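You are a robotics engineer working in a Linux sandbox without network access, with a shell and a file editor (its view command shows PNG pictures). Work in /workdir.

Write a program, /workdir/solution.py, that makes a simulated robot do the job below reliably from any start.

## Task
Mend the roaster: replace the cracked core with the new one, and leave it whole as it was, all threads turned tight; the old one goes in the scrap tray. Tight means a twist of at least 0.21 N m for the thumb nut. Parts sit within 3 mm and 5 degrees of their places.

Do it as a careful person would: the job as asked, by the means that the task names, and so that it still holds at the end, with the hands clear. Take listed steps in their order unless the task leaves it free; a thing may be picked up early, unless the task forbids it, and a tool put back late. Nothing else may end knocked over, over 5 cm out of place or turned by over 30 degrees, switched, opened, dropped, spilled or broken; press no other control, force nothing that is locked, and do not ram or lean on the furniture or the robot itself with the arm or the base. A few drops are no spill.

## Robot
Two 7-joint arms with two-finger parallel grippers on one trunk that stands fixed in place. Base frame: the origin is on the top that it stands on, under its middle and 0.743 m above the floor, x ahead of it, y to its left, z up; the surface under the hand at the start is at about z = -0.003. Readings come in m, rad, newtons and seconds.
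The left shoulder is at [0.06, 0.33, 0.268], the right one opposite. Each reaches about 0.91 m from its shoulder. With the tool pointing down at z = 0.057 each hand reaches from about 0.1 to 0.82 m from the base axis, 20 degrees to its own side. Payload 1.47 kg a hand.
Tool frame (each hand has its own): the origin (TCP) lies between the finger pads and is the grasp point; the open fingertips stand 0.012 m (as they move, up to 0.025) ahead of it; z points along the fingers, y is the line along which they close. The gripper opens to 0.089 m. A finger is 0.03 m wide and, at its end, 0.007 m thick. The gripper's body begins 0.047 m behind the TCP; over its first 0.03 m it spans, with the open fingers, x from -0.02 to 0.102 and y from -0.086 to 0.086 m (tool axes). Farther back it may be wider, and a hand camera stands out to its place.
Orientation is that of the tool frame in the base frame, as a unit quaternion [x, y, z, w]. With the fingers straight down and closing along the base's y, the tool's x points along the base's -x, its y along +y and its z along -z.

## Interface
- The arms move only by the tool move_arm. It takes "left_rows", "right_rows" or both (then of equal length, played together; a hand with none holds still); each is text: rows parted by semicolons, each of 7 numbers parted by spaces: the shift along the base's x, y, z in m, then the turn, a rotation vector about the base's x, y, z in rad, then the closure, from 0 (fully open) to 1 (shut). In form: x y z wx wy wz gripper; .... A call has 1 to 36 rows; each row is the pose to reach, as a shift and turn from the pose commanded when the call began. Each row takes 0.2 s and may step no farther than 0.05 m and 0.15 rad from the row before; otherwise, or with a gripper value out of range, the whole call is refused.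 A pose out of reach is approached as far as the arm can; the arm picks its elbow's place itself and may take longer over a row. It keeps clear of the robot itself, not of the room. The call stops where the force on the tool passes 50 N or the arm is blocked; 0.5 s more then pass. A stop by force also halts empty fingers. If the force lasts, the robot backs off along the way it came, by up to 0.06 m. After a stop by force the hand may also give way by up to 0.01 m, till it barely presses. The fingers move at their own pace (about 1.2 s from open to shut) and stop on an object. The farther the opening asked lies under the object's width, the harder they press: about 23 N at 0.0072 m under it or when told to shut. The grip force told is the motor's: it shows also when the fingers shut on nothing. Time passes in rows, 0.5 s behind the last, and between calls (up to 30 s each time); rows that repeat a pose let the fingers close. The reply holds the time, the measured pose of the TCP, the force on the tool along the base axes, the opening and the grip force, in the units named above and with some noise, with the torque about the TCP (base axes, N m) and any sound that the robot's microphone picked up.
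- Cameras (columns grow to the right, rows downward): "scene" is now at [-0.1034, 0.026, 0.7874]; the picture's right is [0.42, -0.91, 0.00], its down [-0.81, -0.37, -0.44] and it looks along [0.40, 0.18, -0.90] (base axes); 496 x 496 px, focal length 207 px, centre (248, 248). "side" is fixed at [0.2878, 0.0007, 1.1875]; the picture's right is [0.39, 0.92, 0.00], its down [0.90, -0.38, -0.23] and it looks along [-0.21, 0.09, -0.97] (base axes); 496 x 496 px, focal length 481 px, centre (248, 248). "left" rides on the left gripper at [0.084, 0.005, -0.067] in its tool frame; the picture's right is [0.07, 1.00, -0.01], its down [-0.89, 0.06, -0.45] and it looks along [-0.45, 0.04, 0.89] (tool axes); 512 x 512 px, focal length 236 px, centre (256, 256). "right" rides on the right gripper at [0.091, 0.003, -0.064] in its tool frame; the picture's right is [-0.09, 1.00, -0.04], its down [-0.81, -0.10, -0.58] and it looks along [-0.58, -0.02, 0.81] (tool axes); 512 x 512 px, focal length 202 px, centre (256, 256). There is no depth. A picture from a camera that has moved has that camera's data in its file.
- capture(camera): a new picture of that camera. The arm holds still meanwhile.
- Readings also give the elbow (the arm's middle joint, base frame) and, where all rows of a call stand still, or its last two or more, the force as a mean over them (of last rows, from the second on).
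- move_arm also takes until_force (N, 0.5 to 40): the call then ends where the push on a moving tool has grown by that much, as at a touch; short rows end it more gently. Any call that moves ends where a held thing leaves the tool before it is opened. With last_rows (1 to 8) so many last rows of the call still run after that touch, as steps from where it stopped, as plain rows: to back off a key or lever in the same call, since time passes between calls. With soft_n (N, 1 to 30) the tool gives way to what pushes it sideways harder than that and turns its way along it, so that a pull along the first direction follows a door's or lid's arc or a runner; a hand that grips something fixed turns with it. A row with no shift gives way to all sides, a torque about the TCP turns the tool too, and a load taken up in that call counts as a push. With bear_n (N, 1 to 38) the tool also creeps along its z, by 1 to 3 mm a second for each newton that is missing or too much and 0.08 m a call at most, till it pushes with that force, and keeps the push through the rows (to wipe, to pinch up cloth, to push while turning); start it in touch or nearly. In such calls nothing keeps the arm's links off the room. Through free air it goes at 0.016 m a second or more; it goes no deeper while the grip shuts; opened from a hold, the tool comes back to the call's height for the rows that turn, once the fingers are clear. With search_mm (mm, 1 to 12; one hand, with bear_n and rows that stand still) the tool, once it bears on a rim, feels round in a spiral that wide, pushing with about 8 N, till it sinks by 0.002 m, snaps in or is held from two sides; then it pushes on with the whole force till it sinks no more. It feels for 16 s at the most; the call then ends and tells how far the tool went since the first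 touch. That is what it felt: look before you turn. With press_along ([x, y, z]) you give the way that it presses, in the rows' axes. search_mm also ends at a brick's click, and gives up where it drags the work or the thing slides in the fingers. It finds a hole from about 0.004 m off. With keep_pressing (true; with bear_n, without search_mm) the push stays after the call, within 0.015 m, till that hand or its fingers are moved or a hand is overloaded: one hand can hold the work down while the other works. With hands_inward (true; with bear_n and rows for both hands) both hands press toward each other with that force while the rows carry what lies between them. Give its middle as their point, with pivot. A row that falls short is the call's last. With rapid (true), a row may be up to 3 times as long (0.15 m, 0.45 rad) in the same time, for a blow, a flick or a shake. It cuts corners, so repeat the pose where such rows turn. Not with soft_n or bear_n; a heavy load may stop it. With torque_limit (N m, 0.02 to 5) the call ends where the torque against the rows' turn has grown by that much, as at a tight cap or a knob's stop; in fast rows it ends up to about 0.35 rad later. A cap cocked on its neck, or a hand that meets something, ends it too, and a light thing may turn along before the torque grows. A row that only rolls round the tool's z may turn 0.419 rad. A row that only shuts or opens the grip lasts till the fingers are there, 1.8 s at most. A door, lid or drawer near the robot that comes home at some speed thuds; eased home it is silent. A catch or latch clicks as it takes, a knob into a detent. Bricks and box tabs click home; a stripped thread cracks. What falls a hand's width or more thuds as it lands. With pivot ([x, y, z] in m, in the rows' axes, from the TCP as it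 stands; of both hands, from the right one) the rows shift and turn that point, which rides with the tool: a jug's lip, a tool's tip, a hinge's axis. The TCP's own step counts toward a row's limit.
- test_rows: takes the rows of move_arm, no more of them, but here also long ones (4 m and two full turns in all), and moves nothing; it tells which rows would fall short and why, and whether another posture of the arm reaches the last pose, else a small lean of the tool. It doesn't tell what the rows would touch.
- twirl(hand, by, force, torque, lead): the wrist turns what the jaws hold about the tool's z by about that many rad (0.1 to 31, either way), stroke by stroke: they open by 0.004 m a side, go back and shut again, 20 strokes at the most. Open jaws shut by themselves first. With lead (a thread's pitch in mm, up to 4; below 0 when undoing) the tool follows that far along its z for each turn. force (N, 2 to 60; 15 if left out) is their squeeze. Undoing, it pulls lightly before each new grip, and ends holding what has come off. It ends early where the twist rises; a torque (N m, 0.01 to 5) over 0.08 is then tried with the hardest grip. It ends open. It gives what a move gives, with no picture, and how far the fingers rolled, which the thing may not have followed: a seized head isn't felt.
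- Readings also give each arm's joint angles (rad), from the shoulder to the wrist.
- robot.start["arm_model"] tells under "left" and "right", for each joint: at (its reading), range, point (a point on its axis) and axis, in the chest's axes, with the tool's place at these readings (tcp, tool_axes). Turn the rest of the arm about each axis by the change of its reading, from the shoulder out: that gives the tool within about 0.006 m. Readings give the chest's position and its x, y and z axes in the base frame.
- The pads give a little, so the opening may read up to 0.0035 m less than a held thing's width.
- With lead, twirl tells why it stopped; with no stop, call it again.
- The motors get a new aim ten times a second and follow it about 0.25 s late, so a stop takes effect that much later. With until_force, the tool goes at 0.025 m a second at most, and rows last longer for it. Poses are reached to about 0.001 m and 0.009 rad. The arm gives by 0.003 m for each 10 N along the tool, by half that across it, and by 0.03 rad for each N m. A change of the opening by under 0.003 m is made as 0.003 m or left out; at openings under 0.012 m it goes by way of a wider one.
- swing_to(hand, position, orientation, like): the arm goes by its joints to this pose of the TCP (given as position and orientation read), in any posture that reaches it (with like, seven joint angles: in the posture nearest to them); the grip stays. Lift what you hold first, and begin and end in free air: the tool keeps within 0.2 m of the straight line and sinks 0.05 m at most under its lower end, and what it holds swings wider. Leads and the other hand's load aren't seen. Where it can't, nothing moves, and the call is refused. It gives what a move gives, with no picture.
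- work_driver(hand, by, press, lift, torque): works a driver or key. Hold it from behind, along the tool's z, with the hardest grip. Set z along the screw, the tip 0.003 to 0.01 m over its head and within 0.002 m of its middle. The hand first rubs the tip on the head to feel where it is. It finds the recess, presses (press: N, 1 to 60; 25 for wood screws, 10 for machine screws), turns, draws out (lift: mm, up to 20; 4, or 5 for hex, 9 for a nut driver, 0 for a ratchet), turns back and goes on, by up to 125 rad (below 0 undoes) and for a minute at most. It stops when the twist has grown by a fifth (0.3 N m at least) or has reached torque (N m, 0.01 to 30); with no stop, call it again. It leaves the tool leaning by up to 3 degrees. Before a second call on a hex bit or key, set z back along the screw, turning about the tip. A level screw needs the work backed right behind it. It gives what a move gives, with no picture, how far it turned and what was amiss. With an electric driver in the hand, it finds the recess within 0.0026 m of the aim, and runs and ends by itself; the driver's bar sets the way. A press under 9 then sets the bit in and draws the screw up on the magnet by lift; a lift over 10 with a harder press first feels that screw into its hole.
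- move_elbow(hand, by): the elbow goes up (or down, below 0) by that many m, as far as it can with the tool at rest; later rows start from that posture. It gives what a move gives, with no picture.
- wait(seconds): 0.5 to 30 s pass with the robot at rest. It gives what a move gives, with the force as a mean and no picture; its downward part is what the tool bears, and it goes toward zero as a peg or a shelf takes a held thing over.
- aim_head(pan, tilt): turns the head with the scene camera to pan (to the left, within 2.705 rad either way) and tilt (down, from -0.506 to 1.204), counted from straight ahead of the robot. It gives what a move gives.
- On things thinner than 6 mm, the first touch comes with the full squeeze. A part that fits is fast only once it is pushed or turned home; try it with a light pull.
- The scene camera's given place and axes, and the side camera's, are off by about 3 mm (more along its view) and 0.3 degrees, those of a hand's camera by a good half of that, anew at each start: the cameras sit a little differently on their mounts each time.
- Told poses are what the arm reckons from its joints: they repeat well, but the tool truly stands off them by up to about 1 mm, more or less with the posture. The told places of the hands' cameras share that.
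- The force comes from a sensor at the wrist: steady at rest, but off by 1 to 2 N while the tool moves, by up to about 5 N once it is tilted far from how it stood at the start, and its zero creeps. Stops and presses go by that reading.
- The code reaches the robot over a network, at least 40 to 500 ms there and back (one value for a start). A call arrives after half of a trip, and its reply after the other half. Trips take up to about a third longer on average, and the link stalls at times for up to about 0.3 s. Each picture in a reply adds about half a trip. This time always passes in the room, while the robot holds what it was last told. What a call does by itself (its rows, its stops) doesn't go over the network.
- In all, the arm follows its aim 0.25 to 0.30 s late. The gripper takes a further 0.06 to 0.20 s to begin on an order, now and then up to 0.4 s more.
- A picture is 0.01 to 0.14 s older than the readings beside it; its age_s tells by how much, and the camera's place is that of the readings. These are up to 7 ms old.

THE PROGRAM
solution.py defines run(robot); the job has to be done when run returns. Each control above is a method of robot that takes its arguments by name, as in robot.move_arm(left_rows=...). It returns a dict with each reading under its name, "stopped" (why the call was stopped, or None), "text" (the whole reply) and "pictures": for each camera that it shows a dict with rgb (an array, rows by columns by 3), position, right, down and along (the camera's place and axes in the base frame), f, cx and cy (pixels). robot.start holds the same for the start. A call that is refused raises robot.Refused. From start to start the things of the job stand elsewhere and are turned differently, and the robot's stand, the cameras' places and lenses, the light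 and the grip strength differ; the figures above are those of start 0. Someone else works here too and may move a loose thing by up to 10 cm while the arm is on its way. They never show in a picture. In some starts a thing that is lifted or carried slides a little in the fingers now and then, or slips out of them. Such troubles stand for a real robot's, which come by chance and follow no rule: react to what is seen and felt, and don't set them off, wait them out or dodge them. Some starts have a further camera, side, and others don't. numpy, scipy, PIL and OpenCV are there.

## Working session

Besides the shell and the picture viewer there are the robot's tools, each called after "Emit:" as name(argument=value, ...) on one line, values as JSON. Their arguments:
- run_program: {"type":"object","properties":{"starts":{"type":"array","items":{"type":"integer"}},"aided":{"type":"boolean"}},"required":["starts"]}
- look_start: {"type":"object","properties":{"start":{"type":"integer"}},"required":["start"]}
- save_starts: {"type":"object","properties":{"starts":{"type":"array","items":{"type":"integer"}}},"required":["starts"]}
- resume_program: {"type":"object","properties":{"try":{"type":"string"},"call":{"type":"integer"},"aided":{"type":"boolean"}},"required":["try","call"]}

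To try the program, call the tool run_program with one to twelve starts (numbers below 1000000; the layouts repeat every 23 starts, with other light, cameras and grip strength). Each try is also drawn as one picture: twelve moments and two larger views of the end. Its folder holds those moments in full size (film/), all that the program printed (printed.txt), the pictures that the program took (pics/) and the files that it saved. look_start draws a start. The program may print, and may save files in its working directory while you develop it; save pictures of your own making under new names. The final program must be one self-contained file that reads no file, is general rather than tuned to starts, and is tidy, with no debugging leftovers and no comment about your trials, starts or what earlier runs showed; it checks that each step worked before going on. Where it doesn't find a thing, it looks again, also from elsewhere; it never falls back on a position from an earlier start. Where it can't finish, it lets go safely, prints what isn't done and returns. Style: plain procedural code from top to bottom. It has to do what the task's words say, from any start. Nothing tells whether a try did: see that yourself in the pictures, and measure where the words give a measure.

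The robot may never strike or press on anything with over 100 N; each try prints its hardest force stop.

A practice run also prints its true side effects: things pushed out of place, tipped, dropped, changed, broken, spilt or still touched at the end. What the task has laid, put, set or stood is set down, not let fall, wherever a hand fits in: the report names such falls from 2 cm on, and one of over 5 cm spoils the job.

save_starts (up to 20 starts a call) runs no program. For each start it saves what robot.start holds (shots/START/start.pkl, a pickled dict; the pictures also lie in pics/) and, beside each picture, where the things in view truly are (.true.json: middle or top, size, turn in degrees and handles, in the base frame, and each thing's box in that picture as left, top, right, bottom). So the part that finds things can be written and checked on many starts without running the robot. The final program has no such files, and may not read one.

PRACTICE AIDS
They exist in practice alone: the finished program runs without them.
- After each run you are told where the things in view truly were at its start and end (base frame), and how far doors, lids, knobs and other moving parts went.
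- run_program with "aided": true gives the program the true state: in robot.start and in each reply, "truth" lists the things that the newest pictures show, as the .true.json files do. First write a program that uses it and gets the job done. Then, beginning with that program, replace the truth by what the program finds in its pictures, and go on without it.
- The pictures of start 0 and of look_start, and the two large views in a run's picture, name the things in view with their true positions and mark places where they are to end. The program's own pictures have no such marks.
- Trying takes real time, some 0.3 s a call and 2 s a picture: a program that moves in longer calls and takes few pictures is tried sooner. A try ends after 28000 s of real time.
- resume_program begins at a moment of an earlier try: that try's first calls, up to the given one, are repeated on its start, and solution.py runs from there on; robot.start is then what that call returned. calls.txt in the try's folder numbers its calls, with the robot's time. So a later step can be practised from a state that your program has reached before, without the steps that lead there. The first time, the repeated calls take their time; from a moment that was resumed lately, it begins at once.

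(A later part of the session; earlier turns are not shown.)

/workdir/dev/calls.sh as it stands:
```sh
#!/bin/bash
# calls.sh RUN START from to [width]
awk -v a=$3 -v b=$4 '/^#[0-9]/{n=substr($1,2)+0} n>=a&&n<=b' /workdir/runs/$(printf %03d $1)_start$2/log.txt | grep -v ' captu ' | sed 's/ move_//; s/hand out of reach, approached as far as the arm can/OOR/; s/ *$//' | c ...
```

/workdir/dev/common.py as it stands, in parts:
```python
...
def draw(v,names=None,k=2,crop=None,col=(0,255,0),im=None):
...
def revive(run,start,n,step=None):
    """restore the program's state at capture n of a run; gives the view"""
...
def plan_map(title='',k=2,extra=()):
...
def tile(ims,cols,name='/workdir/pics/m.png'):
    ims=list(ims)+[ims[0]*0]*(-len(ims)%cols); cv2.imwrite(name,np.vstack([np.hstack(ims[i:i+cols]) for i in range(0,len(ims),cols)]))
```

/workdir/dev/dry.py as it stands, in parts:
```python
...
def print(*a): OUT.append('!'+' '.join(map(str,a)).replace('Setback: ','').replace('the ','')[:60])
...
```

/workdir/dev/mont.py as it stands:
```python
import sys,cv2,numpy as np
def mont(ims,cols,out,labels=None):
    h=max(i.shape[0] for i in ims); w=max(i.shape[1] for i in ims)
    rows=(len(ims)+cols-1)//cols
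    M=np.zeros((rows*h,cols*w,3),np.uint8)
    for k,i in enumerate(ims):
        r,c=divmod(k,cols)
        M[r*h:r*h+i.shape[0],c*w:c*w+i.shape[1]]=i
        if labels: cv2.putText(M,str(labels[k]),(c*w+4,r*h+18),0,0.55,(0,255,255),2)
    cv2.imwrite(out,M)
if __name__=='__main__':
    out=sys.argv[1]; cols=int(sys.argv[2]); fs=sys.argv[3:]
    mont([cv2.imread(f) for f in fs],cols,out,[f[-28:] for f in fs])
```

```bash
cd /workdir && dev/calls.sh 41 40 705 714 130; cat > /tmp/a.py <<'EOF'
exec(open('/workdir/dev/common.py').read())
ims=[]
for n in (709,711,713):
    try: v=revive(41,40,n); ims.append(draw(v,k=1))
    except Exception as e: print(n,e)
ims.append(cv2.copyMakeBorder(plan_map()[:,48:],0,112,0,0,0)); tile(ims,len(ims))
EOF
python3 /tmp/a.py
```

```text
#705 969.0 swing r [0.225,-0.5248,0.3886] y-2.75 F[-0.7,0.1,-0.3] Mz-0.01 g0.0439/0 q[0.12,-0.91,-0.5,2.15,-0.4,1.82,2.45] dq0.03
#706 970.7 swing r [0.2256,-0.5244,0.1282] y-2.76 F[-0.8,0.2,0.2] Mz-0.01 g0.0439/0 q[0.01,-0.96,-0.9,2.85,-0.78,1.16,2.51] dq0.06
   fit lid loose 0.84 d[0.3,-0.6,-0.2] err[0.6,-0.,-1.4] tilt 0/0.0
#708 972.0 r [0.2255,-0.5244,0.062] y-2.76 F[-0.6,0.4,0.2] Mz-0.01 g0.0439/0
   fit lid loose 0.46 d[0.,0.,0.] err[-13.4,-69.,-1.4] tilt 0/0.0
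== LOST lid [0.226,-0.525,-0.008] [([0.239, -0.456, 0.01], 0)]
   find lid False
  plan right None room 0.025
#710 975.7 swing r [0.1699,-0.5598,0.2707] y-1.57 F[-0.7,0.2,0.1] Mz-0.01 g0.0439/0 q[-0.36,-0.95,-0.52,2.54,-0.42,1.49,0.92] dq0.
#712 978.0 r [0.2693,-0.5606,0.2701] y-1.57 F[-0.7,0.3,0.2] Mz-0.01 g0.0439/0
   find lid True [0.2446,-0.4287,-0.0078] err[-0.4,-0.7,-0.8] tilt 0/0.0
   fit lid loose 0.62 d[0.,-0.,0.] err[-0.3,-0.7,-0.8] tilt 0/0.0
   fallen lid None  err[-191.,19.7,24.3] tilt 0/129.6
   find lid False
   fallen lid None  err[-179.1,27.6,23.5] tilt 0/126.9
Setback: no hand can get at the lid.
Setback: no hand can get at the lid.
Setback: no hand can get at the lid.
Setback: no hand can get at the lid.
Setback: no hand can get at the lid.
Setback: no hand can get at the lid.
Setback: no hand can get at the lid.
Setback: no hand can get at the lid.
#714 990.6 r cpu10.5 [0.2694,-0.5605,0.3393] y-1.57 F[-0.6,0.1,0.] Mz-0.01 g0.0439/0
Not done: fit the lid; fit the first nut; fit the second nut; run the second nut home; tighten the first nut; tighten the second n
== END t 990.6
```

View /workdir/pics/m.png

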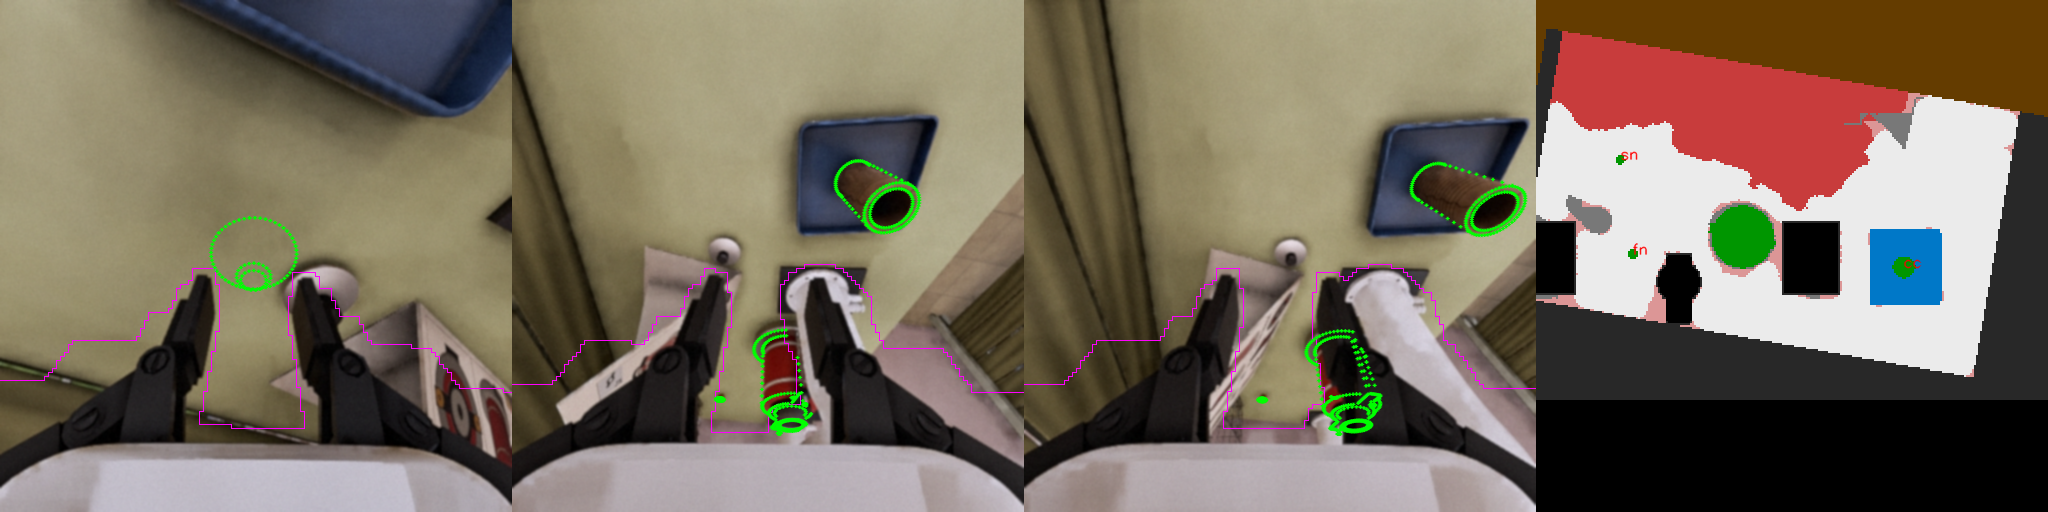

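```bash
cd /workdir && cat src/36_fitting.py
```

```text
# ----------------------------------------------------------- finding parts

def hidden(view, points):
    """Which points lie behind a part, behind the robot or outside the picture."""
    toward = view["position"] - points
    toward /= np.linalg.norm(toward, axis=1, keepdims=True)
    steps = np.cumsum(np.geomspace(0.002, 0.012, 45))[:, None, None]
    trail = points + steps * toward
    ahead = (trail - view["position"]) @ view["axes"][:, 2] > 0.02
    blocked = np.zeros(ahead.shape, bool)
    for name in THINGS:
        place, axes = pose_of(name, view)
        local = (trail - place) @ axes / STATE["scale"]
        solid = block_distances(local, kind_of(name)["solids"]).min(2) < -0.0007
        blocked |= solid & (apart(local.T, UP).T > kind_of(name).get("bore", -1) + 0.0007)
    if view["camera"] in ARMS:
        local = (trail - view["tcp"]) @ view["tool"]
        blocked |= block_distances(local, view["fingers"]).min(2) < 0.0005
    outside = (np.abs(project(view, points) - view["centre"]) > view["centre"] - 3).any(1)
    return (blocked & ahead).any(0) | outside | behind_robot(view, points)


def outline(name, view):
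    """The points, with directions, where a part should show an edge in a picture."""
    place, axes = pose_of(name)
    eye = (view["position"] - place) @ axes / STATE["scale"]
    kind = fallen_kind_of(name) if tilt_of(name) > 0.55 else kind_of(name)
    rows = list(kind["edges"])
    for radius, foot, top in kind["walls"]:
        if apart(eye, UP) > 1.15 * radius:
            for way in (1, -1):
                limb = radius * heading(bearing(eye) + way * np.arccos(radius / apart(eye, UP)))
                rows.append(line(limb + UP * foot, limb + UP * top, 10))
    rows = np.vstack(rows)
    rows = np.c_[on_part(name, rows[:, :3]), rows[:, 3:] @ axes.T]
    return rows[~hidden(view, rows[:, :3])]


def nearest_edges(view, pixels, normals, window):
    """How far along its normal each pixel has an edge, and whether it has one at all."""
    offsets = np.arange(-window - 0.5, window + 0.6, 0.5)
    across = pixels[:, None] + offsets[:, None] * normals[:, None]
    strength, crosswise = (
        np.linalg.norm(sample(view["smooth"], across + step) - sample(view["smooth"], across - step), axis=2)
        for step in (0.6 * normals[:, None], 0.6 * normals[:, None, ::-1] * [1, -1]))
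    before, here, after = strength[:, :-2], strength[:, 1:-1], strength[:, 2:]
    peaks = (here >= before) & (here > after) & (here > 2 * crosswise[:, 1:-1]) & (here > view["grain"])
    merit = peaks * np.sqrt(here) / (1 + (offsets[1:-1] / window) ** 2)
    best = np.arange(len(pixels)), merit.argmax(1)
    bend = np.minimum(before - 2 * here + after, -1e-6)
    return (offsets[1:-1] + np.clip(0.25 * (before - after) / bend, -0.25, 0.25))[best], peaks[best]


def edge_support(view, points, further):
    """For each set of points, how much edge runs from them toward their further points."""
    pixels = project(view, points)
    x, y = np.moveaxis(project(view, further) - pixels, -1, 0)
    field = sample(view["field"], pixels)
    return ((field[..., 0] * (y * y - x * x) - field[..., 1] * 2 * x * y) / (x * x + y * y + 1e-12)).sum(-1)


def settle(outlines, spread, frame, pivot):
    """The motion that lays outlines on the edges in their pictures.

    The spread tells how far they may be off: three shifts and three turns in
    the frame's axes, and their growth. Gives the share of the outlines that
    has an edge, the seven changes, and a function that moves points by them.
    """
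    normals = [project(view, rows[:, :3] + 1e-3 * rows[:, 3:]) - project(view, rows[:, :3])
               for view, rows in outlines]
    normals = [n[:, ::-1] * [1, -1] / np.linalg.norm(n, axis=1, keepdims=True) for n in normals]
    units = np.diag(spread)[np.flatnonzero(spread)]

    def carried(guess, points):
        change = guess @ units
        turn = np.swapaxes(about(change[..., 3:6] @ frame.T), -1, -2)
        growth = 1 + change[..., None, 6:]
        return pivot + change[..., None, :3] @ frame.T + (points - pivot) @ turn * growth

    def pixels(guess):
        return [project(view, carried(guess, rows[:, :3])) for view, rows in outlines]

    def edges(guess, window):
        found = [nearest_edges(view, spots, normal, window)
                 for (view, _), spots, normal in zip(outlines, pixels(guess), normals)]
        return map(np.concatenate, zip(*found))

    def refined(guess):
        here = np.vstack(pixels(guess))
        slopes = np.stack([((np.vstack(pixels(guess + step)) - here) * np.vstack(normals)).sum(1) / 0.01
                           for step in 0.01 * np.eye(len(units))], 1)
        for window in (5, 5, 4, 3, 3, 2, 2, 2):
            offsets, found = edges(guess, window)
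            weighed = slopes.T * (0.4 * found / (1 + (3 * offsets / window) ** 2))
            guess = guess + np.linalg.solve(weighed @ slopes + np.eye(len(units)), weighed @ offsets - guess)
        offsets, found = edges(guess, 2)
        return np.mean(found * np.exp(-(offsets / 1.2) ** 2)), guess

    guesses, support = STATE["dice"].normal(size=(3000, len(units))), 0.0
    for view, rows in outlines:
        some = rows[::len(rows) // 80 + 1]
        support = support + edge_support(view, carried(guesses, some[:, :3]),
                                         carried(guesses, some[:, :3] + 1e-3 * some[:, 3:]))
    starts = [np.zeros(len(units)), *guesses[np.argsort(-support)[:5]]]
    share, best = max(map(refined, starts), key=lambda result: result[0] - 0.003 * result[1] @ result[1])
    return share, best @ units, lambda point: carried(best, point[None])[0]


def fit(names, views, spread, frame=np.eye(3), pivot=None, least=0.5):
    """Correct the poses of parts, as one, by pictures.

    Gives the share of their outline that was seen; under the least share they
    are left as they were.
    """
    outlines = [(view, np.vstack([outline(name, view) for name in names])) for view in views]
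    outlines = [(view, rows) for view, rows in outlines if len(rows) >= 15]
    if not outlines:
        return 0.0
    share, change, carried = settle(outlines, spread, frame, pose_of(names[0])[0] if pivot is None else pivot)
    if share >= least:
        for name in names:
            place, axes = pose_of(name)
            set_pose(name, carried(place), about(frame @ change[3:6]) @ axes)
        STATE["scale"] *= 1 + change[6]
    return share


def calibrate(view):
    """Correct a hand camera's place by where it shows the wide open fingers."""
    arm = ARMS[view["camera"]]
    rows = np.vstack([FINGER_EDGES, FINGER_EDGES * [1, -1, 1, 1, -1, 1]])
    rows = np.c_[view["tcp"] + rows[:, :3] @ view["tool"].T, rows[:, 3:] @ view["tool"].T]
    share, change, _ = settle([(view, rows)], [0.0022] * 3 + [0] * 4, view["tool"], view["tcp"])
    if share > 0.68:
        arm["mounts"].append(arm["mount"] - change[:3])
        view["position"] += view["tool"] @ (np.median(arm["mounts"], axis=0) - arm["mount"])
        arm["mount"] = np.median(arm["mounts"], axis=0)


def is_round(names):
    return not {"base", "yoke"} & set(names)


def level_spread(names, shift, turn=0.04, rise=0.0, growth=0.0):
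    return [shift, shift, rise, 0, 0, 0 if is_round(names) else turn, growth]


def free_spread(name, shift, turn):
    return [shift, shift, shift, turn, turn, 0 if is_round([name]) else turn, 0]


def shown(name, views):
    """The largest share of a part's edges that one of the pictures should show."""
    return max(len(outline(name, view)) for view in views) / len(np.vstack(kind_of(name)["edges"]))


def move_model(names, place, axes):
    """Give the first part a new pose; the others go with it."""
    old_place, old_axes = pose_of(names[0])
    turn = axes @ old_axes.T
    for name in names:
        own_place, own_axes = pose_of(name)
        set_pose(name, place + turn @ (own_place - old_place), turn @ own_axes)


def likeness(names, views, places):
    """For each place, how much the pictures' tones look like the topmost parts standing there."""
    place, axes = pose_of(names[0])
    scores = []
    central = [name for name in names if apart(pose_of(name)[0], place) < 0.02]
    for name in central[central.index("jacket") if "jacket" in central else -1:]:
        for rows in kind_of(name)["cues"]:
            pairs = (on_part(name, rows[:, :6].reshape(-1, 3)) - place) @ axes
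            seen = np.stack([tones_round(view, places, pairs) for view in views])
            votes = np.tanh(((seen[:, :, ::2] - seen[:, :, 1::2]) * rows[:, 6:]).sum(3))
            scores.append(np.nansum(votes, (0, 2)) / np.maximum(np.isfinite(votes).sum((0, 2)), len(rows)))
    return (np.mean(scores, 0) + np.min(scores, 0)) / 2


def best_turn(names, views):
    """The turn about their axis at which the parts' edges agree best with the pictures."""
    place, axes = pose_of(names[0])
    turns = about(np.outer(np.radians(np.arange(-90, 90, 1.5)), UP))
    support = 0.0
    for name in names:
        rows = np.vstack(kind_of(name)["edges"])
        ends = [place + (on_part(name, points) - place) @ turns.transpose(0, 2, 1)
                for points in (rows[:, :3], rows[:, :3] + 1e-3 * rows[:, 3:])]
        support = support + sum(edge_support(view, *ends) for view in views)
    return turns[np.argmax(support)] @ axes


def find(names, views, places, growth=0.0, least=0.6):
    """Look for parts that stand upright at any of some places; True where they are seen."""
    before = best = dict(THINGS), STATE["scale"]
    for name in set(names) - set(THINGS):
        set_pose(name, STATE["scale"] * np.array(PARTS[name][1]), np.eye(3), "seated" if names[1:] else "loose")
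    supposed, scores = dict(THINGS), likeness(names, views, places)
    for _ in range(6):
        if scores.max() < 0.15:
            break
        place = places[scores.argmax()]
        scores[apart(places.T, place) < 0.015] = -1
        move_model(names, place, about(UP * bearing(pose_of(names[0])[1][:, 0])))
        fit(names, views, level_spread(names, 0.004, turn=0, growth=growth), least=0.0)
        if not is_round(names):
            move_model(names, pose_of(names[0])[0], best_turn(names, views))
        share = fit(names, views, level_spread(names, 0.002, rise=0.001, growth=growth), least=0.0)
        if (share >= least and max(shown(name, views) for name in names) > 0.35
                and likeness(names, views, pose_of(names[0])[0][None]) > 0.15):
            least, best = share, (dict(THINGS), STATE["scale"])
        THINGS.update(supposed)
        STATE["scale"] = before[1]
    THINGS.clear()
    THINGS.update(best[0])
    STATE["scale"] = best[1]
    return best is not before


def fallen_support(name, views, places, axes):
    """For each place, how much the pictures' edges look like a round part lying there."""
    kind, scale, support = fallen_kind_of(name), STATE["scale"], 0.0
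    for view in views:
        toward = view["position"] - places.mean(0)
        rows = np.vstack(kind["edges"])[::2]
        trail = rows[:, :3] + np.outer([0.003, 0.006], toward @ axes / np.linalg.norm(toward))[:, None]
        rows = rows[block_distances(trail, kind["solids"]).min((0, 2)) > -0.0003]
        points = places[:, None] + scale * rows[:, :3] @ axes.T
        support = support + edge_support(view, points, points + 1e-3 * rows[:, 3:] @ axes.T)
        side = np.cross(axes[:, 2], view["position"] - places)[:, None]
        side /= np.linalg.norm(side, axis=2, keepdims=True)
        for radius, foot, top in kind["walls"]:
            for way in (1, -1):
                wall = way * radius * side + np.outer(np.linspace(foot, top, 8), axes[:, 2])
                points = places[:, None] + scale * wall
                support = support + edge_support(view, points, points + 1e-3 * axes[:, 2])
    return support


def find_fallen(name, views, places, least):
    """Look for a part that lies aslant, on its side or upside down, at any of some places."""
    kind, scale, best = fallen_kind_of(name), STATE["scale"], THINGS.pop(name, None)
    for tilt, height in kind["rests"]:
        yaws = np.radians(np.arange(0, 360 if tilt < np.pi else 1, 6))
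        turns = about(np.outer(yaws, UP)) @ about([0.0, -tilt, 0.0])
        feet = scale * (UP * height - kind["solids"][0][-1] / 2 * turns[:, :, 2] * [1, 1, 0])
        scores = np.array([fallen_support(name, views, places + foot, axes)
                           for foot, axes in zip(feet, turns)])
        for _ in range(8):
            turn, spot = np.unravel_index(scores.argmax(), scores.shape)
            alike = turns[:, :, 1] @ turns[turn, :, 1] > 0.9
            scores[np.ix_(alike, apart(places.T, places[spot]) < 0.4 * kind["width"])] = -np.inf
            set_pose(name, places[spot] + feet[turn], turns[turn], "loose")
            for shift in (0.002, 0.001):
                spread = free_spread(name, shift, 30 * shift)
                share = fit([name], views, spread, pose_of(name)[1], middle_of(name), least=0.0)
            if share >= least and shown(name, views) > 0.3:
                least, best = share, THINGS[name]
            del THINGS[name]
    if best:
        THINGS[name] = best


def places_round(centre, reach, step):
    """A level grid of places within some reach of a centre."""
    ticks = np.arange(-reach, reach + step / 2, step)
    offsets = np.stack(np.meshgrid(ticks, ticks, [0.0]), -1).reshape(-1, 3)
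    return centre + offsets[np.linalg.norm(offsets, axis=1) <= reach]
```

```bash
cd /workdir && wc -l src/*.py && cat src/50_looking.py
```

```text
   256 src/10_model.py
   379 src/20_motion.py
   122 src/30_pictures.py
   195 src/35_parts.py
   270 src/36_fitting.py
   155 src/40_room.py
   242 src/50_looking.py
   425 src/60_handling.py
   174 src/70_nuts.py
   122 src/80_job.py
  2340 total


# ----------------------------------------------------------- looking about

YAWS = np.linspace(-np.pi, np.pi, 16, endpoint=False)


def view_plan(target, height, span):
    """A plan that passes an empty hand's camera over a place."""
    columns = np.vstack([np.c_[centres[0], radii + 0.03][:UPPER_ARM]
                         for centres, radii in map(arm_balls, ARMS)])
    ways, costs = [], []
    for tool in map(pointing_down, YAWS):
        for back in (-0.5 * span, 0.3 * span):
            middle = at_height(target, height) + back * tool[:, 0]
            ways.append([(middle + way * span / 2 * tool[:, 1], tool) for way in (1, -1)])
            eye = middle + tool @ ARMS["left"]["eye"]
            sight = (target - eye) / np.linalg.norm(target - eye)
            costs.append(0.03 * meets_balls(eye, sight, columns))
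    costs = costs + STATE["dice"].uniform(0, 0.004, len(ways))
    plans = [best_plan(hand, ways, outfit_of(hand), costs=costs + len(parts_that_are(hand)), tries=200)
             for hand in ARMS]
    return max(filter(None, plans), key=lambda plan: plan["score"], default=None)


def look_over(target, height, span=0.1):
    """Two pictures side by side from over a place; none where no hand gets there."""
    for extra in (0.0, 0.05, 0.1):
        plan = view_plan(target, height + extra, span)
        if plan and travel(plan):
            first = look(plan["hand"])
            move(plan["hand"], *plan["way"][1])
            return [first, look(plan["hand"])]
    return []


def seek(what, spotted, wanted):
    """Look at the most wanted places of the table in turn, until pictures show the thing."""
    wanted = np.float32(wanted * STATE["top"] * np.where(STATE["clutter"] > 0, 1.0, 0.03))
    for _ in range(10):
        cell = cv2.GaussianBlur(wanted, (0, 0), 12).argmax()
        target = grid_at(STATE["table"]).reshape(-1, 3)[cell]
        views = look_over(target, 0.27)
        if views and spotted(views):
            return
        wanted *= 1 - 0.9 * np.exp(-(apart(GRID.T, target).T / 0.2) ** 4)
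    raise Setback(f"the {what} is nowhere to be seen")


def nearness(place):
    return np.exp(-apart(GRID.T, place).T / 0.1)


def on_map(cells, places):
    """A map's values at some places."""
    return sample(cells, (places[:, 1::-1] - GRID[0, 0, ::-1]) / CELL)


def vacant(name, places):
    """Those of some places on the table where no other part is known to stand."""
    others = [b for other in set(THINGS) - {name} for b in THINGS[other]["blocks"]]
    return places[(on_map(STATE["top"], places) > 0) & (block_distances(places, others).min(1) > 0.008)]


def take_stock(views):
    """Map what pictures show; True once the tray and the new core are both known."""
    for view in views:
        if "tray" not in STATE:
            spot_tray(view)
        if "new core" not in THINGS:
            places = vacant("new core", grid_at(STATE["table"])[STATE["top"]][::2])
            find(["new core"], [view], places)
        add_to_map(view)
    return "tray" in STATE and "new core" in THINGS


def measure_roaster():
    """Take the roaster's size and the table's height from two pictures side by side."""
    whole = parts_that_are("seated")
    for height in (0.27, 0.3, 0.33):
        views = look_over(on_part("base", UP * 0.17), height)
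        if views and (fit(whole, views, level_spread(whole, 0.004, 0.02, 0.003, 0.01), least=0.6) >= 0.6
                      or find(whole, views[1:], places_round(pose_of("base")[0], 0.13, 0.004))):
            if fit(whole, views, level_spread(whole, 0.001, 0.01, 0.003, 0.015), least=0.65) >= 0.65:
                STATE["table"] = SHAPES["table"][0][-1] = pose_of("base")[0][2]
                return views
    raise Setback("the roaster cannot be made out from near by")


def survey(robot):
    """Find the table, the roaster, the new core and the tray."""
    for hand in ARMS:
        as_view(hand, robot.start["pictures"][hand])
    views = [as_view("scene", robot.start["pictures"]["scene"])]
    outside = [name for name in PARTS if "core" not in name]
    for pan in (0.0, 0.9, -0.9, 2.2, -2.2):
        call("aim_head", pan=pan, tilt=1.2)
        views.append(look("scene"))
        if find(outside, views[-2:], places_round(UP * STATE["table"], 0.7, 0.008), growth=0.04):
            break
    else:
        raise Setback("the roaster is nowhere to be seen")
    set_out_room(*fit_table(views))
    take_stock(views)
    if not take_stock(measure_roaster() + [look("scene")]):
        near = np.exp(-(apart(GRID.T, 0.1 * STATE["back"]).T / 0.6) ** 2)
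        seek("new core" if "tray" in STATE else "scrap tray", take_stock, (1.05 - STATE["seen"]) * near)
    draw_map(STATE["mapped"])
    return True


def recheck_roaster(views):
    """Correct the roaster's pose; True where it has stayed put."""
    seated, before = parts_that_are("seated"), pose_of("base")[0]
    if fit(seated, views, level_spread(seated, 0.0015, 0.012, 0.001), least=0.55) >= 0.55:
        return True
    places = places_round(before, 0.13, 0.004)
    if not find(seated, views[-1:], places):
        seek("roaster", lambda others: find(seated, others, places), nearness(before))
    return False


def recheck_part(name, views):
    """Correct the pose of a part that stands somewhere; True where it has stayed put."""
    if THINGS[name]["where"] == "seated":
        if not recheck_roaster(views):
            return False
        spread = level_spread([name], 0.0007, 0.01)
    else:
        spread = level_spread([name], 0.003, 0.04, 0.001)
    before, axes = pose_of(name)
    if tilt_of(name) > 0.02:
        spread = free_spread(name, 0.002, 0.04)
    if fit([name], views, spread, axes, middle_of(name), least=0.58) < 0.58:
        places = places_round(at_height(before, STATE["table"]), 0.15, 0.003)
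        lose(name)
        find([name], views[-1:], vacant(name, places))
        return False
    return apart(before, pose_of(name)[0]) < 0.012


def recheck_neighbours(spot, view):
    """Follow up the loose parts round a spot; True where none is seen to have been moved."""
    for name in parts_that_are("loose"):
        before = pose_of(name)[0]
        if (apart(before, spot) < 0.25 and shown(name, [view]) > 0.5
                and fit([name], [view], level_spread([name], 0.002), least=2.0) < 0.45
                and find([name], [view], vacant(name, places_round(before, 0.12, 0.003)))
                and apart(before, pose_of(name)[0]) > 0.015):
            return False
    return True


def recheck_hold(name, view):
    """Correct how a part sits in the fingers; False where the picture does not tell."""
    arm, turn = ARMS[view["camera"]], 0.0 if is_round([name]) else 0.008
    tool, pads = arm["tool"], arm["position"] + 0.018 * arm["tool"][:, 2]
    pitch = 0.004 if PARTS[name][0] in ("nut", "lid") else 0.03
    place, axes = pose_of(name)
    best = fit([name], [view], [0.0004, 0.0003, 0.002, 0.004, pitch, turn, 0], tool, pads)
    if best > 0.66:
        return True
    best, kept = best + 0.05, THINGS[name]
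    for swing in about(np.outer([0.0, 0.2, -0.2, 0.4, -0.4, 0.6, -0.6], tool[:, 1])):
        set_pose(name, pads + swing @ (place - pads), swing @ axes)
        for reach in (1.0, 0.3):
            spread = reach * np.array([0.003, 0.0005, 0.005, 0.01, 0.09, turn, 0])
            share = fit([name], [view], spread, tool, pads, least=0.0)
        if share > max(best, 0.55):
            best, kept = share, THINGS[name]
    THINGS[name] = kept
    return best > 0.55


def resting_places(name, views):
    """The places under a hand, on the table or on other things, where a part may have landed."""
    middle = at_height(np.mean([view["tcp"] for view in views], axis=0), STATE["table"])
    places = places_round(middle, 0.25, 0.003)
    flats = [flat_tones(view, STATE["table"] + 0.4 * kind_of(name)["width"]) for view in views]
    plain = np.any([np.linalg.norm((flat - table_tone(flat)) * [0.3, 2.0, 1.0], axis=2) < 0.2
                    for flat in flats], axis=0)
    likely = (depth_in(plain) <= 1.3 * kind_of(name).get("bore", 0.0)) & (STATE["clutter"] > -0.02)
    places = places[on_map(likely & inside(SHAPES["table"], -0.3), places) > 0]
    blocks = np.array([b for other in THINGS if "rod" not in other for b in THINGS[other]["blocks"]])
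    under = block_distances(places - UP * 0.4, blocks) < 0
    places[:, 2] = np.where(under, blocks[:, -1], STATE["table"]).max(1)
    places[block_distances(places, SHAPES["tray"])[:, 0] < 0, 2] += TRAY_FLOOR
    for other in THINGS:
        if PARTS[other][0] == PARTS[name][0]:
            places = places[apart(places.T, middle_of(other)) > 0.8 * kind_of(name)["width"]]
    over_seat = seat_of(name) + np.outer(np.linspace(0, kind_of(name)["entry"] + 0.005, 6), UP)
    unseen = np.all([hidden(view, places + UP * 0.012) for view in views], axis=0)
    return np.vstack([over_seat, places[~unseen]])


def brass_among(views, places):
    """The one of some places where a nut's worth of brass shows most, if any does."""
    patch, yellows = places_round(UP * 0.01, 0.009, 0.003), []
    for view in views:
        _, red, blue = tones_round(view, places, patch).T
        yellow = table_tone(flat_tones(view, STATE["table"]))[2] - blue
        yellow = (np.minimum(yellow, 0.7) * (red < -0.75 * blue)).mean(0)
        yellows.append(np.where(hidden(view, places + UP * 0.012), np.nan, yellow))
    scores = np.nan_to_num(np.fmin.reduce(yellows)) * np.where(np.isnan(yellows).any(0), 0.7, 1.0)
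    return places[scores.argmax()] if scores.max() > 0.2 else None


def make_out(name, views, places, least):
    """Look for a part, upright or not, at any of some places."""
    if find([name], views, places, least=least):
        least = fit([name], views, level_spread([name], 0.001, 0.02, 0.003), least=0.0) - 0.05
    if least < 0.78:
        find_fallen(name, views, places, least)
    return name in THINGS


def spot_part(name, views):
    """Look for a lost part, and then from near by for the way it lies."""
    places = resting_places(name, views)
    if "nut" not in name:
        make_out(name, views, places, 0.55)
    elif (place := brass_among(views, places)) is not None:
        set_pose(name, place, np.eye(3), "loose")
    if name not in THINGS:
        return False
    middle, top = middle_of(name), max(b[-1] for b in THINGS[name]["blocks"])
    views = look_over(middle, top + 0.07, 0.06) or views
    del THINGS[name]
    if not make_out(name, views, places[np.argsort(apart(places.T, middle))[:100]], 0.6):
        return False
    (place, axes), seat, where = pose_of(name), seat_of(name), "loose"
    if tilt_of(name) < 0.12:
        axes = about(UP * bearing(axes[:, 0]))
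        if apart(place, seat) < 0.006 and place[2] < seat[2] + kind_of(name)["entry"] + 0.005:
            where = "seated"
    elif is_round([name]):
        tilt = np.pi if tilt_of(name) > 2.9 else tilt_of(name)
        axes = about(UP * bearing(-axes[:, 2])) @ about([0.0, -tilt, 0.0])
    set_pose(name, place, axes, where)
    overlap = 0.7 * kind_of(name)["width"] - on_map(STATE["clutter"], place[None])[0]
    STATE["clutter"] += max(overlap, 0.0) * np.exp(-(apart(GRID.T, place).T / 0.1) ** 2)
    return True
```

```bash
cd /workdir && cat src/36_fitting.py
```

```text
# ----------------------------------------------------------- finding parts

def hidden(view, points):
    """Which points lie behind a part, behind the robot or outside the picture."""
    toward = view["position"] - points
    toward /= np.linalg.norm(toward, axis=1, keepdims=True)
    steps = np.cumsum(np.geomspace(0.002, 0.012, 45))[:, None, None]
    trail = points + steps * toward
    ahead = (trail - view["position"]) @ view["axes"][:, 2] > 0.02
    blocked = np.zeros(ahead.shape, bool)
    for name in THINGS:
        place, axes = pose_of(name, view)
        local = (trail - place) @ axes / STATE["scale"]
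        solid = block_distances(local, kind_of(name)["solids"]).min(2) < -0.0007
        blocked |= solid & (apart(local.T, UP).T > kind_of(name).get("bore", -1) + 0.0007)
    if view["camera"] in ARMS:
        local = (trail - view["tcp"]) @ view["tool"]
        blocked |= block_distances(local, view["fingers"]).min(2) < 0.0005
    outside = (np.abs(project(view, points) - view["centre"]) > view["centre"] - 3).any(1)
    return (blocked & ahead).any(0) | outside | behind_robot(view, points)


def outline(name, view):
    """The points, with directions, where a part should show an edge in a picture."""
    place, axes = pose_of(name)
    eye = (view["position"] - place) @ axes / STATE["scale"]
    kind = fallen_kind_of(name) if tilt_of(name) > 0.55 else kind_of(name)
    rows = list(kind["edges"])
    for radius, foot, top in kind["walls"]:
        if apart(eye, UP) > 1.15 * radius:
            for way in (1, -1):
                limb = radius * heading(bearing(eye) + way * np.arccos(radius / apart(eye, UP)))
                rows.append(line(limb + UP * foot, limb + UP * top, 10))
    rows = np.vstack(rows)
    rows = np.c_[on_part(name, rows[:, :3]), rows[:, 3:] @ axes.T]
    return rows[~hidden(view, rows[:, :3])]


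def nearest_edges(view, pixels, normals, window):
    """How far along its normal each pixel has an edge, and whether it has one at all."""
    offsets = np.arange(-window - 0.5, window + 0.6, 0.5)
    across = pixels[:, None] + offsets[:, None] * normals[:, None]
    strength, crosswise = (
        np.linalg.norm(sample(view["smooth"], across + step) - sample(view["smooth"], across - step), axis=2)
        for step in (0.6 * normals[:, None], 0.6 * normals[:, None, ::-1] * [1, -1]))
    before, here, after = strength[:, :-2], strength[:, 1:-1], strength[:, 2:]
    peaks = (here >= before) & (here > after) & (here > 2 * crosswise[:, 1:-1]) & (here > view["grain"])
    merit = peaks * np.sqrt(here) / (1 + (offsets[1:-1] / window) ** 2)
    best = np.arange(len(pixels)), merit.argmax(1)
    bend = np.minimum(before - 2 * here + after, -1e-6)
    return (offsets[1:-1] + np.clip(0.25 * (before - after) / bend, -0.25, 0.25))[best], peaks[best]


def edge_support(view, points, further):
    """For each set of points, how much edge runs from them toward their further points."""
    pixels = project(view, points)
    x, y = np.moveaxis(project(view, further) - pixels, -1, 0)
    field = sample(view["field"], pixels)
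    return ((field[..., 0] * (y * y - x * x) - field[..., 1] * 2 * x * y) / (x * x + y * y + 1e-12)).sum(-1)


def settle(outlines, spread, frame, pivot):
    """The motion that lays outlines on the edges in their pictures.

    The spread tells how far they may be off: three shifts and three turns in
    the frame's axes, and their growth. Gives the share of the outlines that
    has an edge, the seven changes, and a function that moves points by them.
    """
    normals = [project(view, rows[:, :3] + 1e-3 * rows[:, 3:]) - project(view, rows[:, :3])
               for view, rows in outlines]
    normals = [n[:, ::-1] * [1, -1] / np.linalg.norm(n, axis=1, keepdims=True) for n in normals]
    units = np.diag(spread)[np.flatnonzero(spread)]

    def carried(guess, points):
        change = guess @ units
        turn = np.swapaxes(about(change[..., 3:6] @ frame.T), -1, -2)
        growth = 1 + change[..., None, 6:]
        return pivot + change[..., None, :3] @ frame.T + (points - pivot) @ turn * growth

    def pixels(guess):
        return [project(view, carried(guess, rows[:, :3])) for view, rows in outlines]

    def edges(guess, window):
        found = [nearest_edges(view, spots, normal, window)
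                 for (view, _), spots, normal in zip(outlines, pixels(guess), normals)]
        return map(np.concatenate, zip(*found))

    def refined(guess):
        here = np.vstack(pixels(guess))
        slopes = np.stack([((np.vstack(pixels(guess + step)) - here) * np.vstack(normals)).sum(1) / 0.01
                           for step in 0.01 * np.eye(len(units))], 1)
        for window in (5, 5, 4, 3, 3, 2, 2, 2):
            offsets, found = edges(guess, window)
            weighed = slopes.T * (0.4 * found / (1 + (3 * offsets / window) ** 2))
            guess = guess + np.linalg.solve(weighed @ slopes + np.eye(len(units)), weighed @ offsets - guess)
        offsets, found = edges(guess, 2)
        return np.mean(found * np.exp(-(offsets / 1.2) ** 2)), guess

    guesses, support = STATE["dice"].normal(size=(3000, len(units))), 0.0
    for view, rows in outlines:
        some = rows[::len(rows) // 80 + 1]
        support = support + edge_support(view, carried(guesses, some[:, :3]),
                                         carried(guesses, some[:, :3] + 1e-3 * some[:, 3:]))
    starts = [np.zeros(len(units)), *guesses[np.argsort(-support)[:5]]]
    share, best = max(map(refined, starts), key=lambda result: result[0] - 0.003 * result[1] @ result[1])
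    return share, best @ units, lambda point: carried(best, point[None])[0]


def fit(names, views, spread, frame=np.eye(3), pivot=None, least=0.5):
    """Correct the poses of parts, as one, by pictures.

    Gives the share of their outline that was seen; under the least share they
    are left as they were.
    """
    outlines = [(view, np.vstack([outline(name, view) for name in names])) for view in views]
    outlines = [(view, rows) for view, rows in outlines if len(rows) >= 15]
    if not outlines:
        return 0.0
    share, change, carried = settle(outlines, spread, frame, pose_of(names[0])[0] if pivot is None else pivot)
    if share >= least:
        for name in names:
            place, axes = pose_of(name)
            set_pose(name, carried(place), about(frame @ change[3:6]) @ axes)
        STATE["scale"] *= 1 + change[6]
    return share


def calibrate(view):
    """Correct a hand camera's place by where it shows the wide open fingers."""
    arm = ARMS[view["camera"]]
    rows = np.vstack([FINGER_EDGES, FINGER_EDGES * [1, -1, 1, 1, -1, 1]])
    rows = np.c_[view["tcp"] + rows[:, :3] @ view["tool"].T, rows[:, 3:] @ view["tool"].T]
    share, change, _ = settle([(view, rows)], [0.0022] * 3 + [0] * 4, view["tool"], view["tcp"])
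    if share > 0.68:
        arm["mounts"].append(arm["mount"] - change[:3])
        view["position"] += view["tool"] @ (np.median(arm["mounts"], axis=0) - arm["mount"])
        arm["mount"] = np.median(arm["mounts"], axis=0)


def is_round(names):
    return not {"base", "yoke"} & set(names)


def level_spread(names, shift, turn=0.04, rise=0.0, growth=0.0):
    return [shift, shift, rise, 0, 0, 0 if is_round(names) else turn, growth]


def free_spread(name, shift, turn):
    return [shift, shift, shift, turn, turn, 0 if is_round([name]) else turn, 0]


def shown(name, views):
    """The largest share of a part's edges that one of the pictures should show."""
    return max(len(outline(name, view)) for view in views) / len(np.vstack(kind_of(name)["edges"]))


def move_model(names, place, axes):
    """Give the first part a new pose; the others go with it."""
    old_place, old_axes = pose_of(names[0])
    turn = axes @ old_axes.T
    for name in names:
        own_place, own_axes = pose_of(name)
        set_pose(name, place + turn @ (own_place - old_place), turn @ own_axes)


def likeness(names, views, places):
    """For each place, how much the pictures' tones look like the topmost parts standing there."""
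    place, axes = pose_of(names[0])
    scores = []
    central = [name for name in names if apart(pose_of(name)[0], place) < 0.02]
    for name in central[central.index("jacket") if "jacket" in central else -1:]:
        for rows in kind_of(name)["cues"]:
            pairs = (on_part(name, rows[:, :6].reshape(-1, 3)) - place) @ axes
            seen = np.stack([tones_round(view, places, pairs) for view in views])
            votes = np.tanh(((seen[:, :, ::2] - seen[:, :, 1::2]) * rows[:, 6:]).sum(3))
            scores.append(np.nansum(votes, (0, 2)) / np.maximum(np.isfinite(votes).sum((0, 2)), len(rows)))
    return (np.mean(scores, 0) + np.min(scores, 0)) / 2


def best_turn(names, views):
    """The turn about their axis at which the parts' edges agree best with the pictures."""
    place, axes = pose_of(names[0])
    turns = about(np.outer(np.radians(np.arange(-90, 90, 1.5)), UP))
    support = 0.0
    for name in names:
        rows = np.vstack(kind_of(name)["edges"])
        ends = [place + (on_part(name, points) - place) @ turns.transpose(0, 2, 1)
                for points in (rows[:, :3], rows[:, :3] + 1e-3 * rows[:, 3:])]
        support = support + sum(edge_support(view, *ends) for view in views)
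    return turns[np.argmax(support)] @ axes


def find(names, views, places, growth=0.0, least=0.6):
    """Look for parts that stand upright at any of some places; True where they are seen."""
    before = best = dict(THINGS), STATE["scale"]
    for name in set(names) - set(THINGS):
        set_pose(name, STATE["scale"] * np.array(PARTS[name][1]), np.eye(3), "seated" if names[1:] else "loose")
    supposed, scores = dict(THINGS), likeness(names, views, places)
    for _ in range(6):
        if scores.max() < 0.15:
            break
        place = places[scores.argmax()]
        scores[apart(places.T, place) < 0.015] = -1
        move_model(names, place, about(UP * bearing(pose_of(names[0])[1][:, 0])))
        fit(names, views, level_spread(names, 0.004, turn=0, growth=growth), least=0.0)
        if not is_round(names):
            move_model(names, pose_of(names[0])[0], best_turn(names, views))
        share = fit(names, views, level_spread(names, 0.002, rise=0.001, growth=growth), least=0.0)
        if (share >= least and max(shown(name, views) for name in names) > 0.35
                and likeness(names, views, pose_of(names[0])[0][None]) > 0.15):
            least, best = share, (dict(THINGS), STATE["scale"])
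        THINGS.update(supposed)
        STATE["scale"] = before[1]
    THINGS.clear()
    THINGS.update(best[0])
    STATE["scale"] = best[1]
    return best is not before


def fallen_support(name, views, places, axes):
    """For each place, how much the pictures' edges look like a round part lying there."""
    kind, scale, support = fallen_kind_of(name), STATE["scale"], 0.0
    for view in views:
        toward = view["position"] - places.mean(0)
        rows = np.vstack(kind["edges"])[::2]
        trail = rows[:, :3] + np.outer([0.003, 0.006], toward @ axes / np.linalg.norm(toward))[:, None]
        rows = rows[block_distances(trail, kind["solids"]).min((0, 2)) > -0.0003]
        points = places[:, None] + scale * rows[:, :3] @ axes.T
        support = support + edge_support(view, points, points + 1e-3 * rows[:, 3:] @ axes.T)
        side = np.cross(axes[:, 2], view["position"] - places)[:, None]
        side /= np.linalg.norm(side, axis=2, keepdims=True)
        for radius, foot, top in kind["walls"]:
            for way in (1, -1):
                wall = way * radius * side + np.outer(np.linspace(foot, top, 8), axes[:, 2])
                points = places[:, None] + scale * wall
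                support = support + edge_support(view, points, points + 1e-3 * axes[:, 2])
    return support


def find_fallen(name, views, places, least):
    """Look for a part that lies aslant, on its side or upside down, at any of some places."""
    kind, scale, best = fallen_kind_of(name), STATE["scale"], THINGS.pop(name, None)
    for tilt, height in kind["rests"]:
        yaws = np.radians(np.arange(0, 360 if tilt < np.pi else 1, 6))
        turns = about(np.outer(yaws, UP)) @ about([0.0, -tilt, 0.0])
        feet = scale * (UP * height - kind["solids"][0][-1] / 2 * turns[:, :, 2] * [1, 1, 0])
        scores = np.array([fallen_support(name, views, places + foot, axes)
                           for foot, axes in zip(feet, turns)])
        for _ in range(8):
            turn, spot = np.unravel_index(scores.argmax(), scores.shape)
            alike = turns[:, :, 1] @ turns[turn, :, 1] > 0.9
            scores[np.ix_(alike, apart(places.T, places[spot]) < 0.4 * kind["width"])] = -np.inf
            set_pose(name, places[spot] + feet[turn], turns[turn], "loose")
            for shift in (0.002, 0.001):
                spread = free_spread(name, shift, 30 * shift)
                share = fit([name], views, spread, pose_of(name)[1], middle_of(name), least=0.0)
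            if share >= least and shown(name, views) > 0.3:
                least, best = share, THINGS[name]
            del THINGS[name]
    if best:
        THINGS[name] = best


def places_round(centre, reach, step):
    """A level grid of places within some reach of a centre."""
    ticks = np.arange(-reach, reach + step / 2, step)
    offsets = np.stack(np.meshgrid(ticks, ticks, [0.0]), -1).reshape(-1, 3)
    return centre + offsets[np.linalg.norm(offsets, axis=1) <= reach]
```

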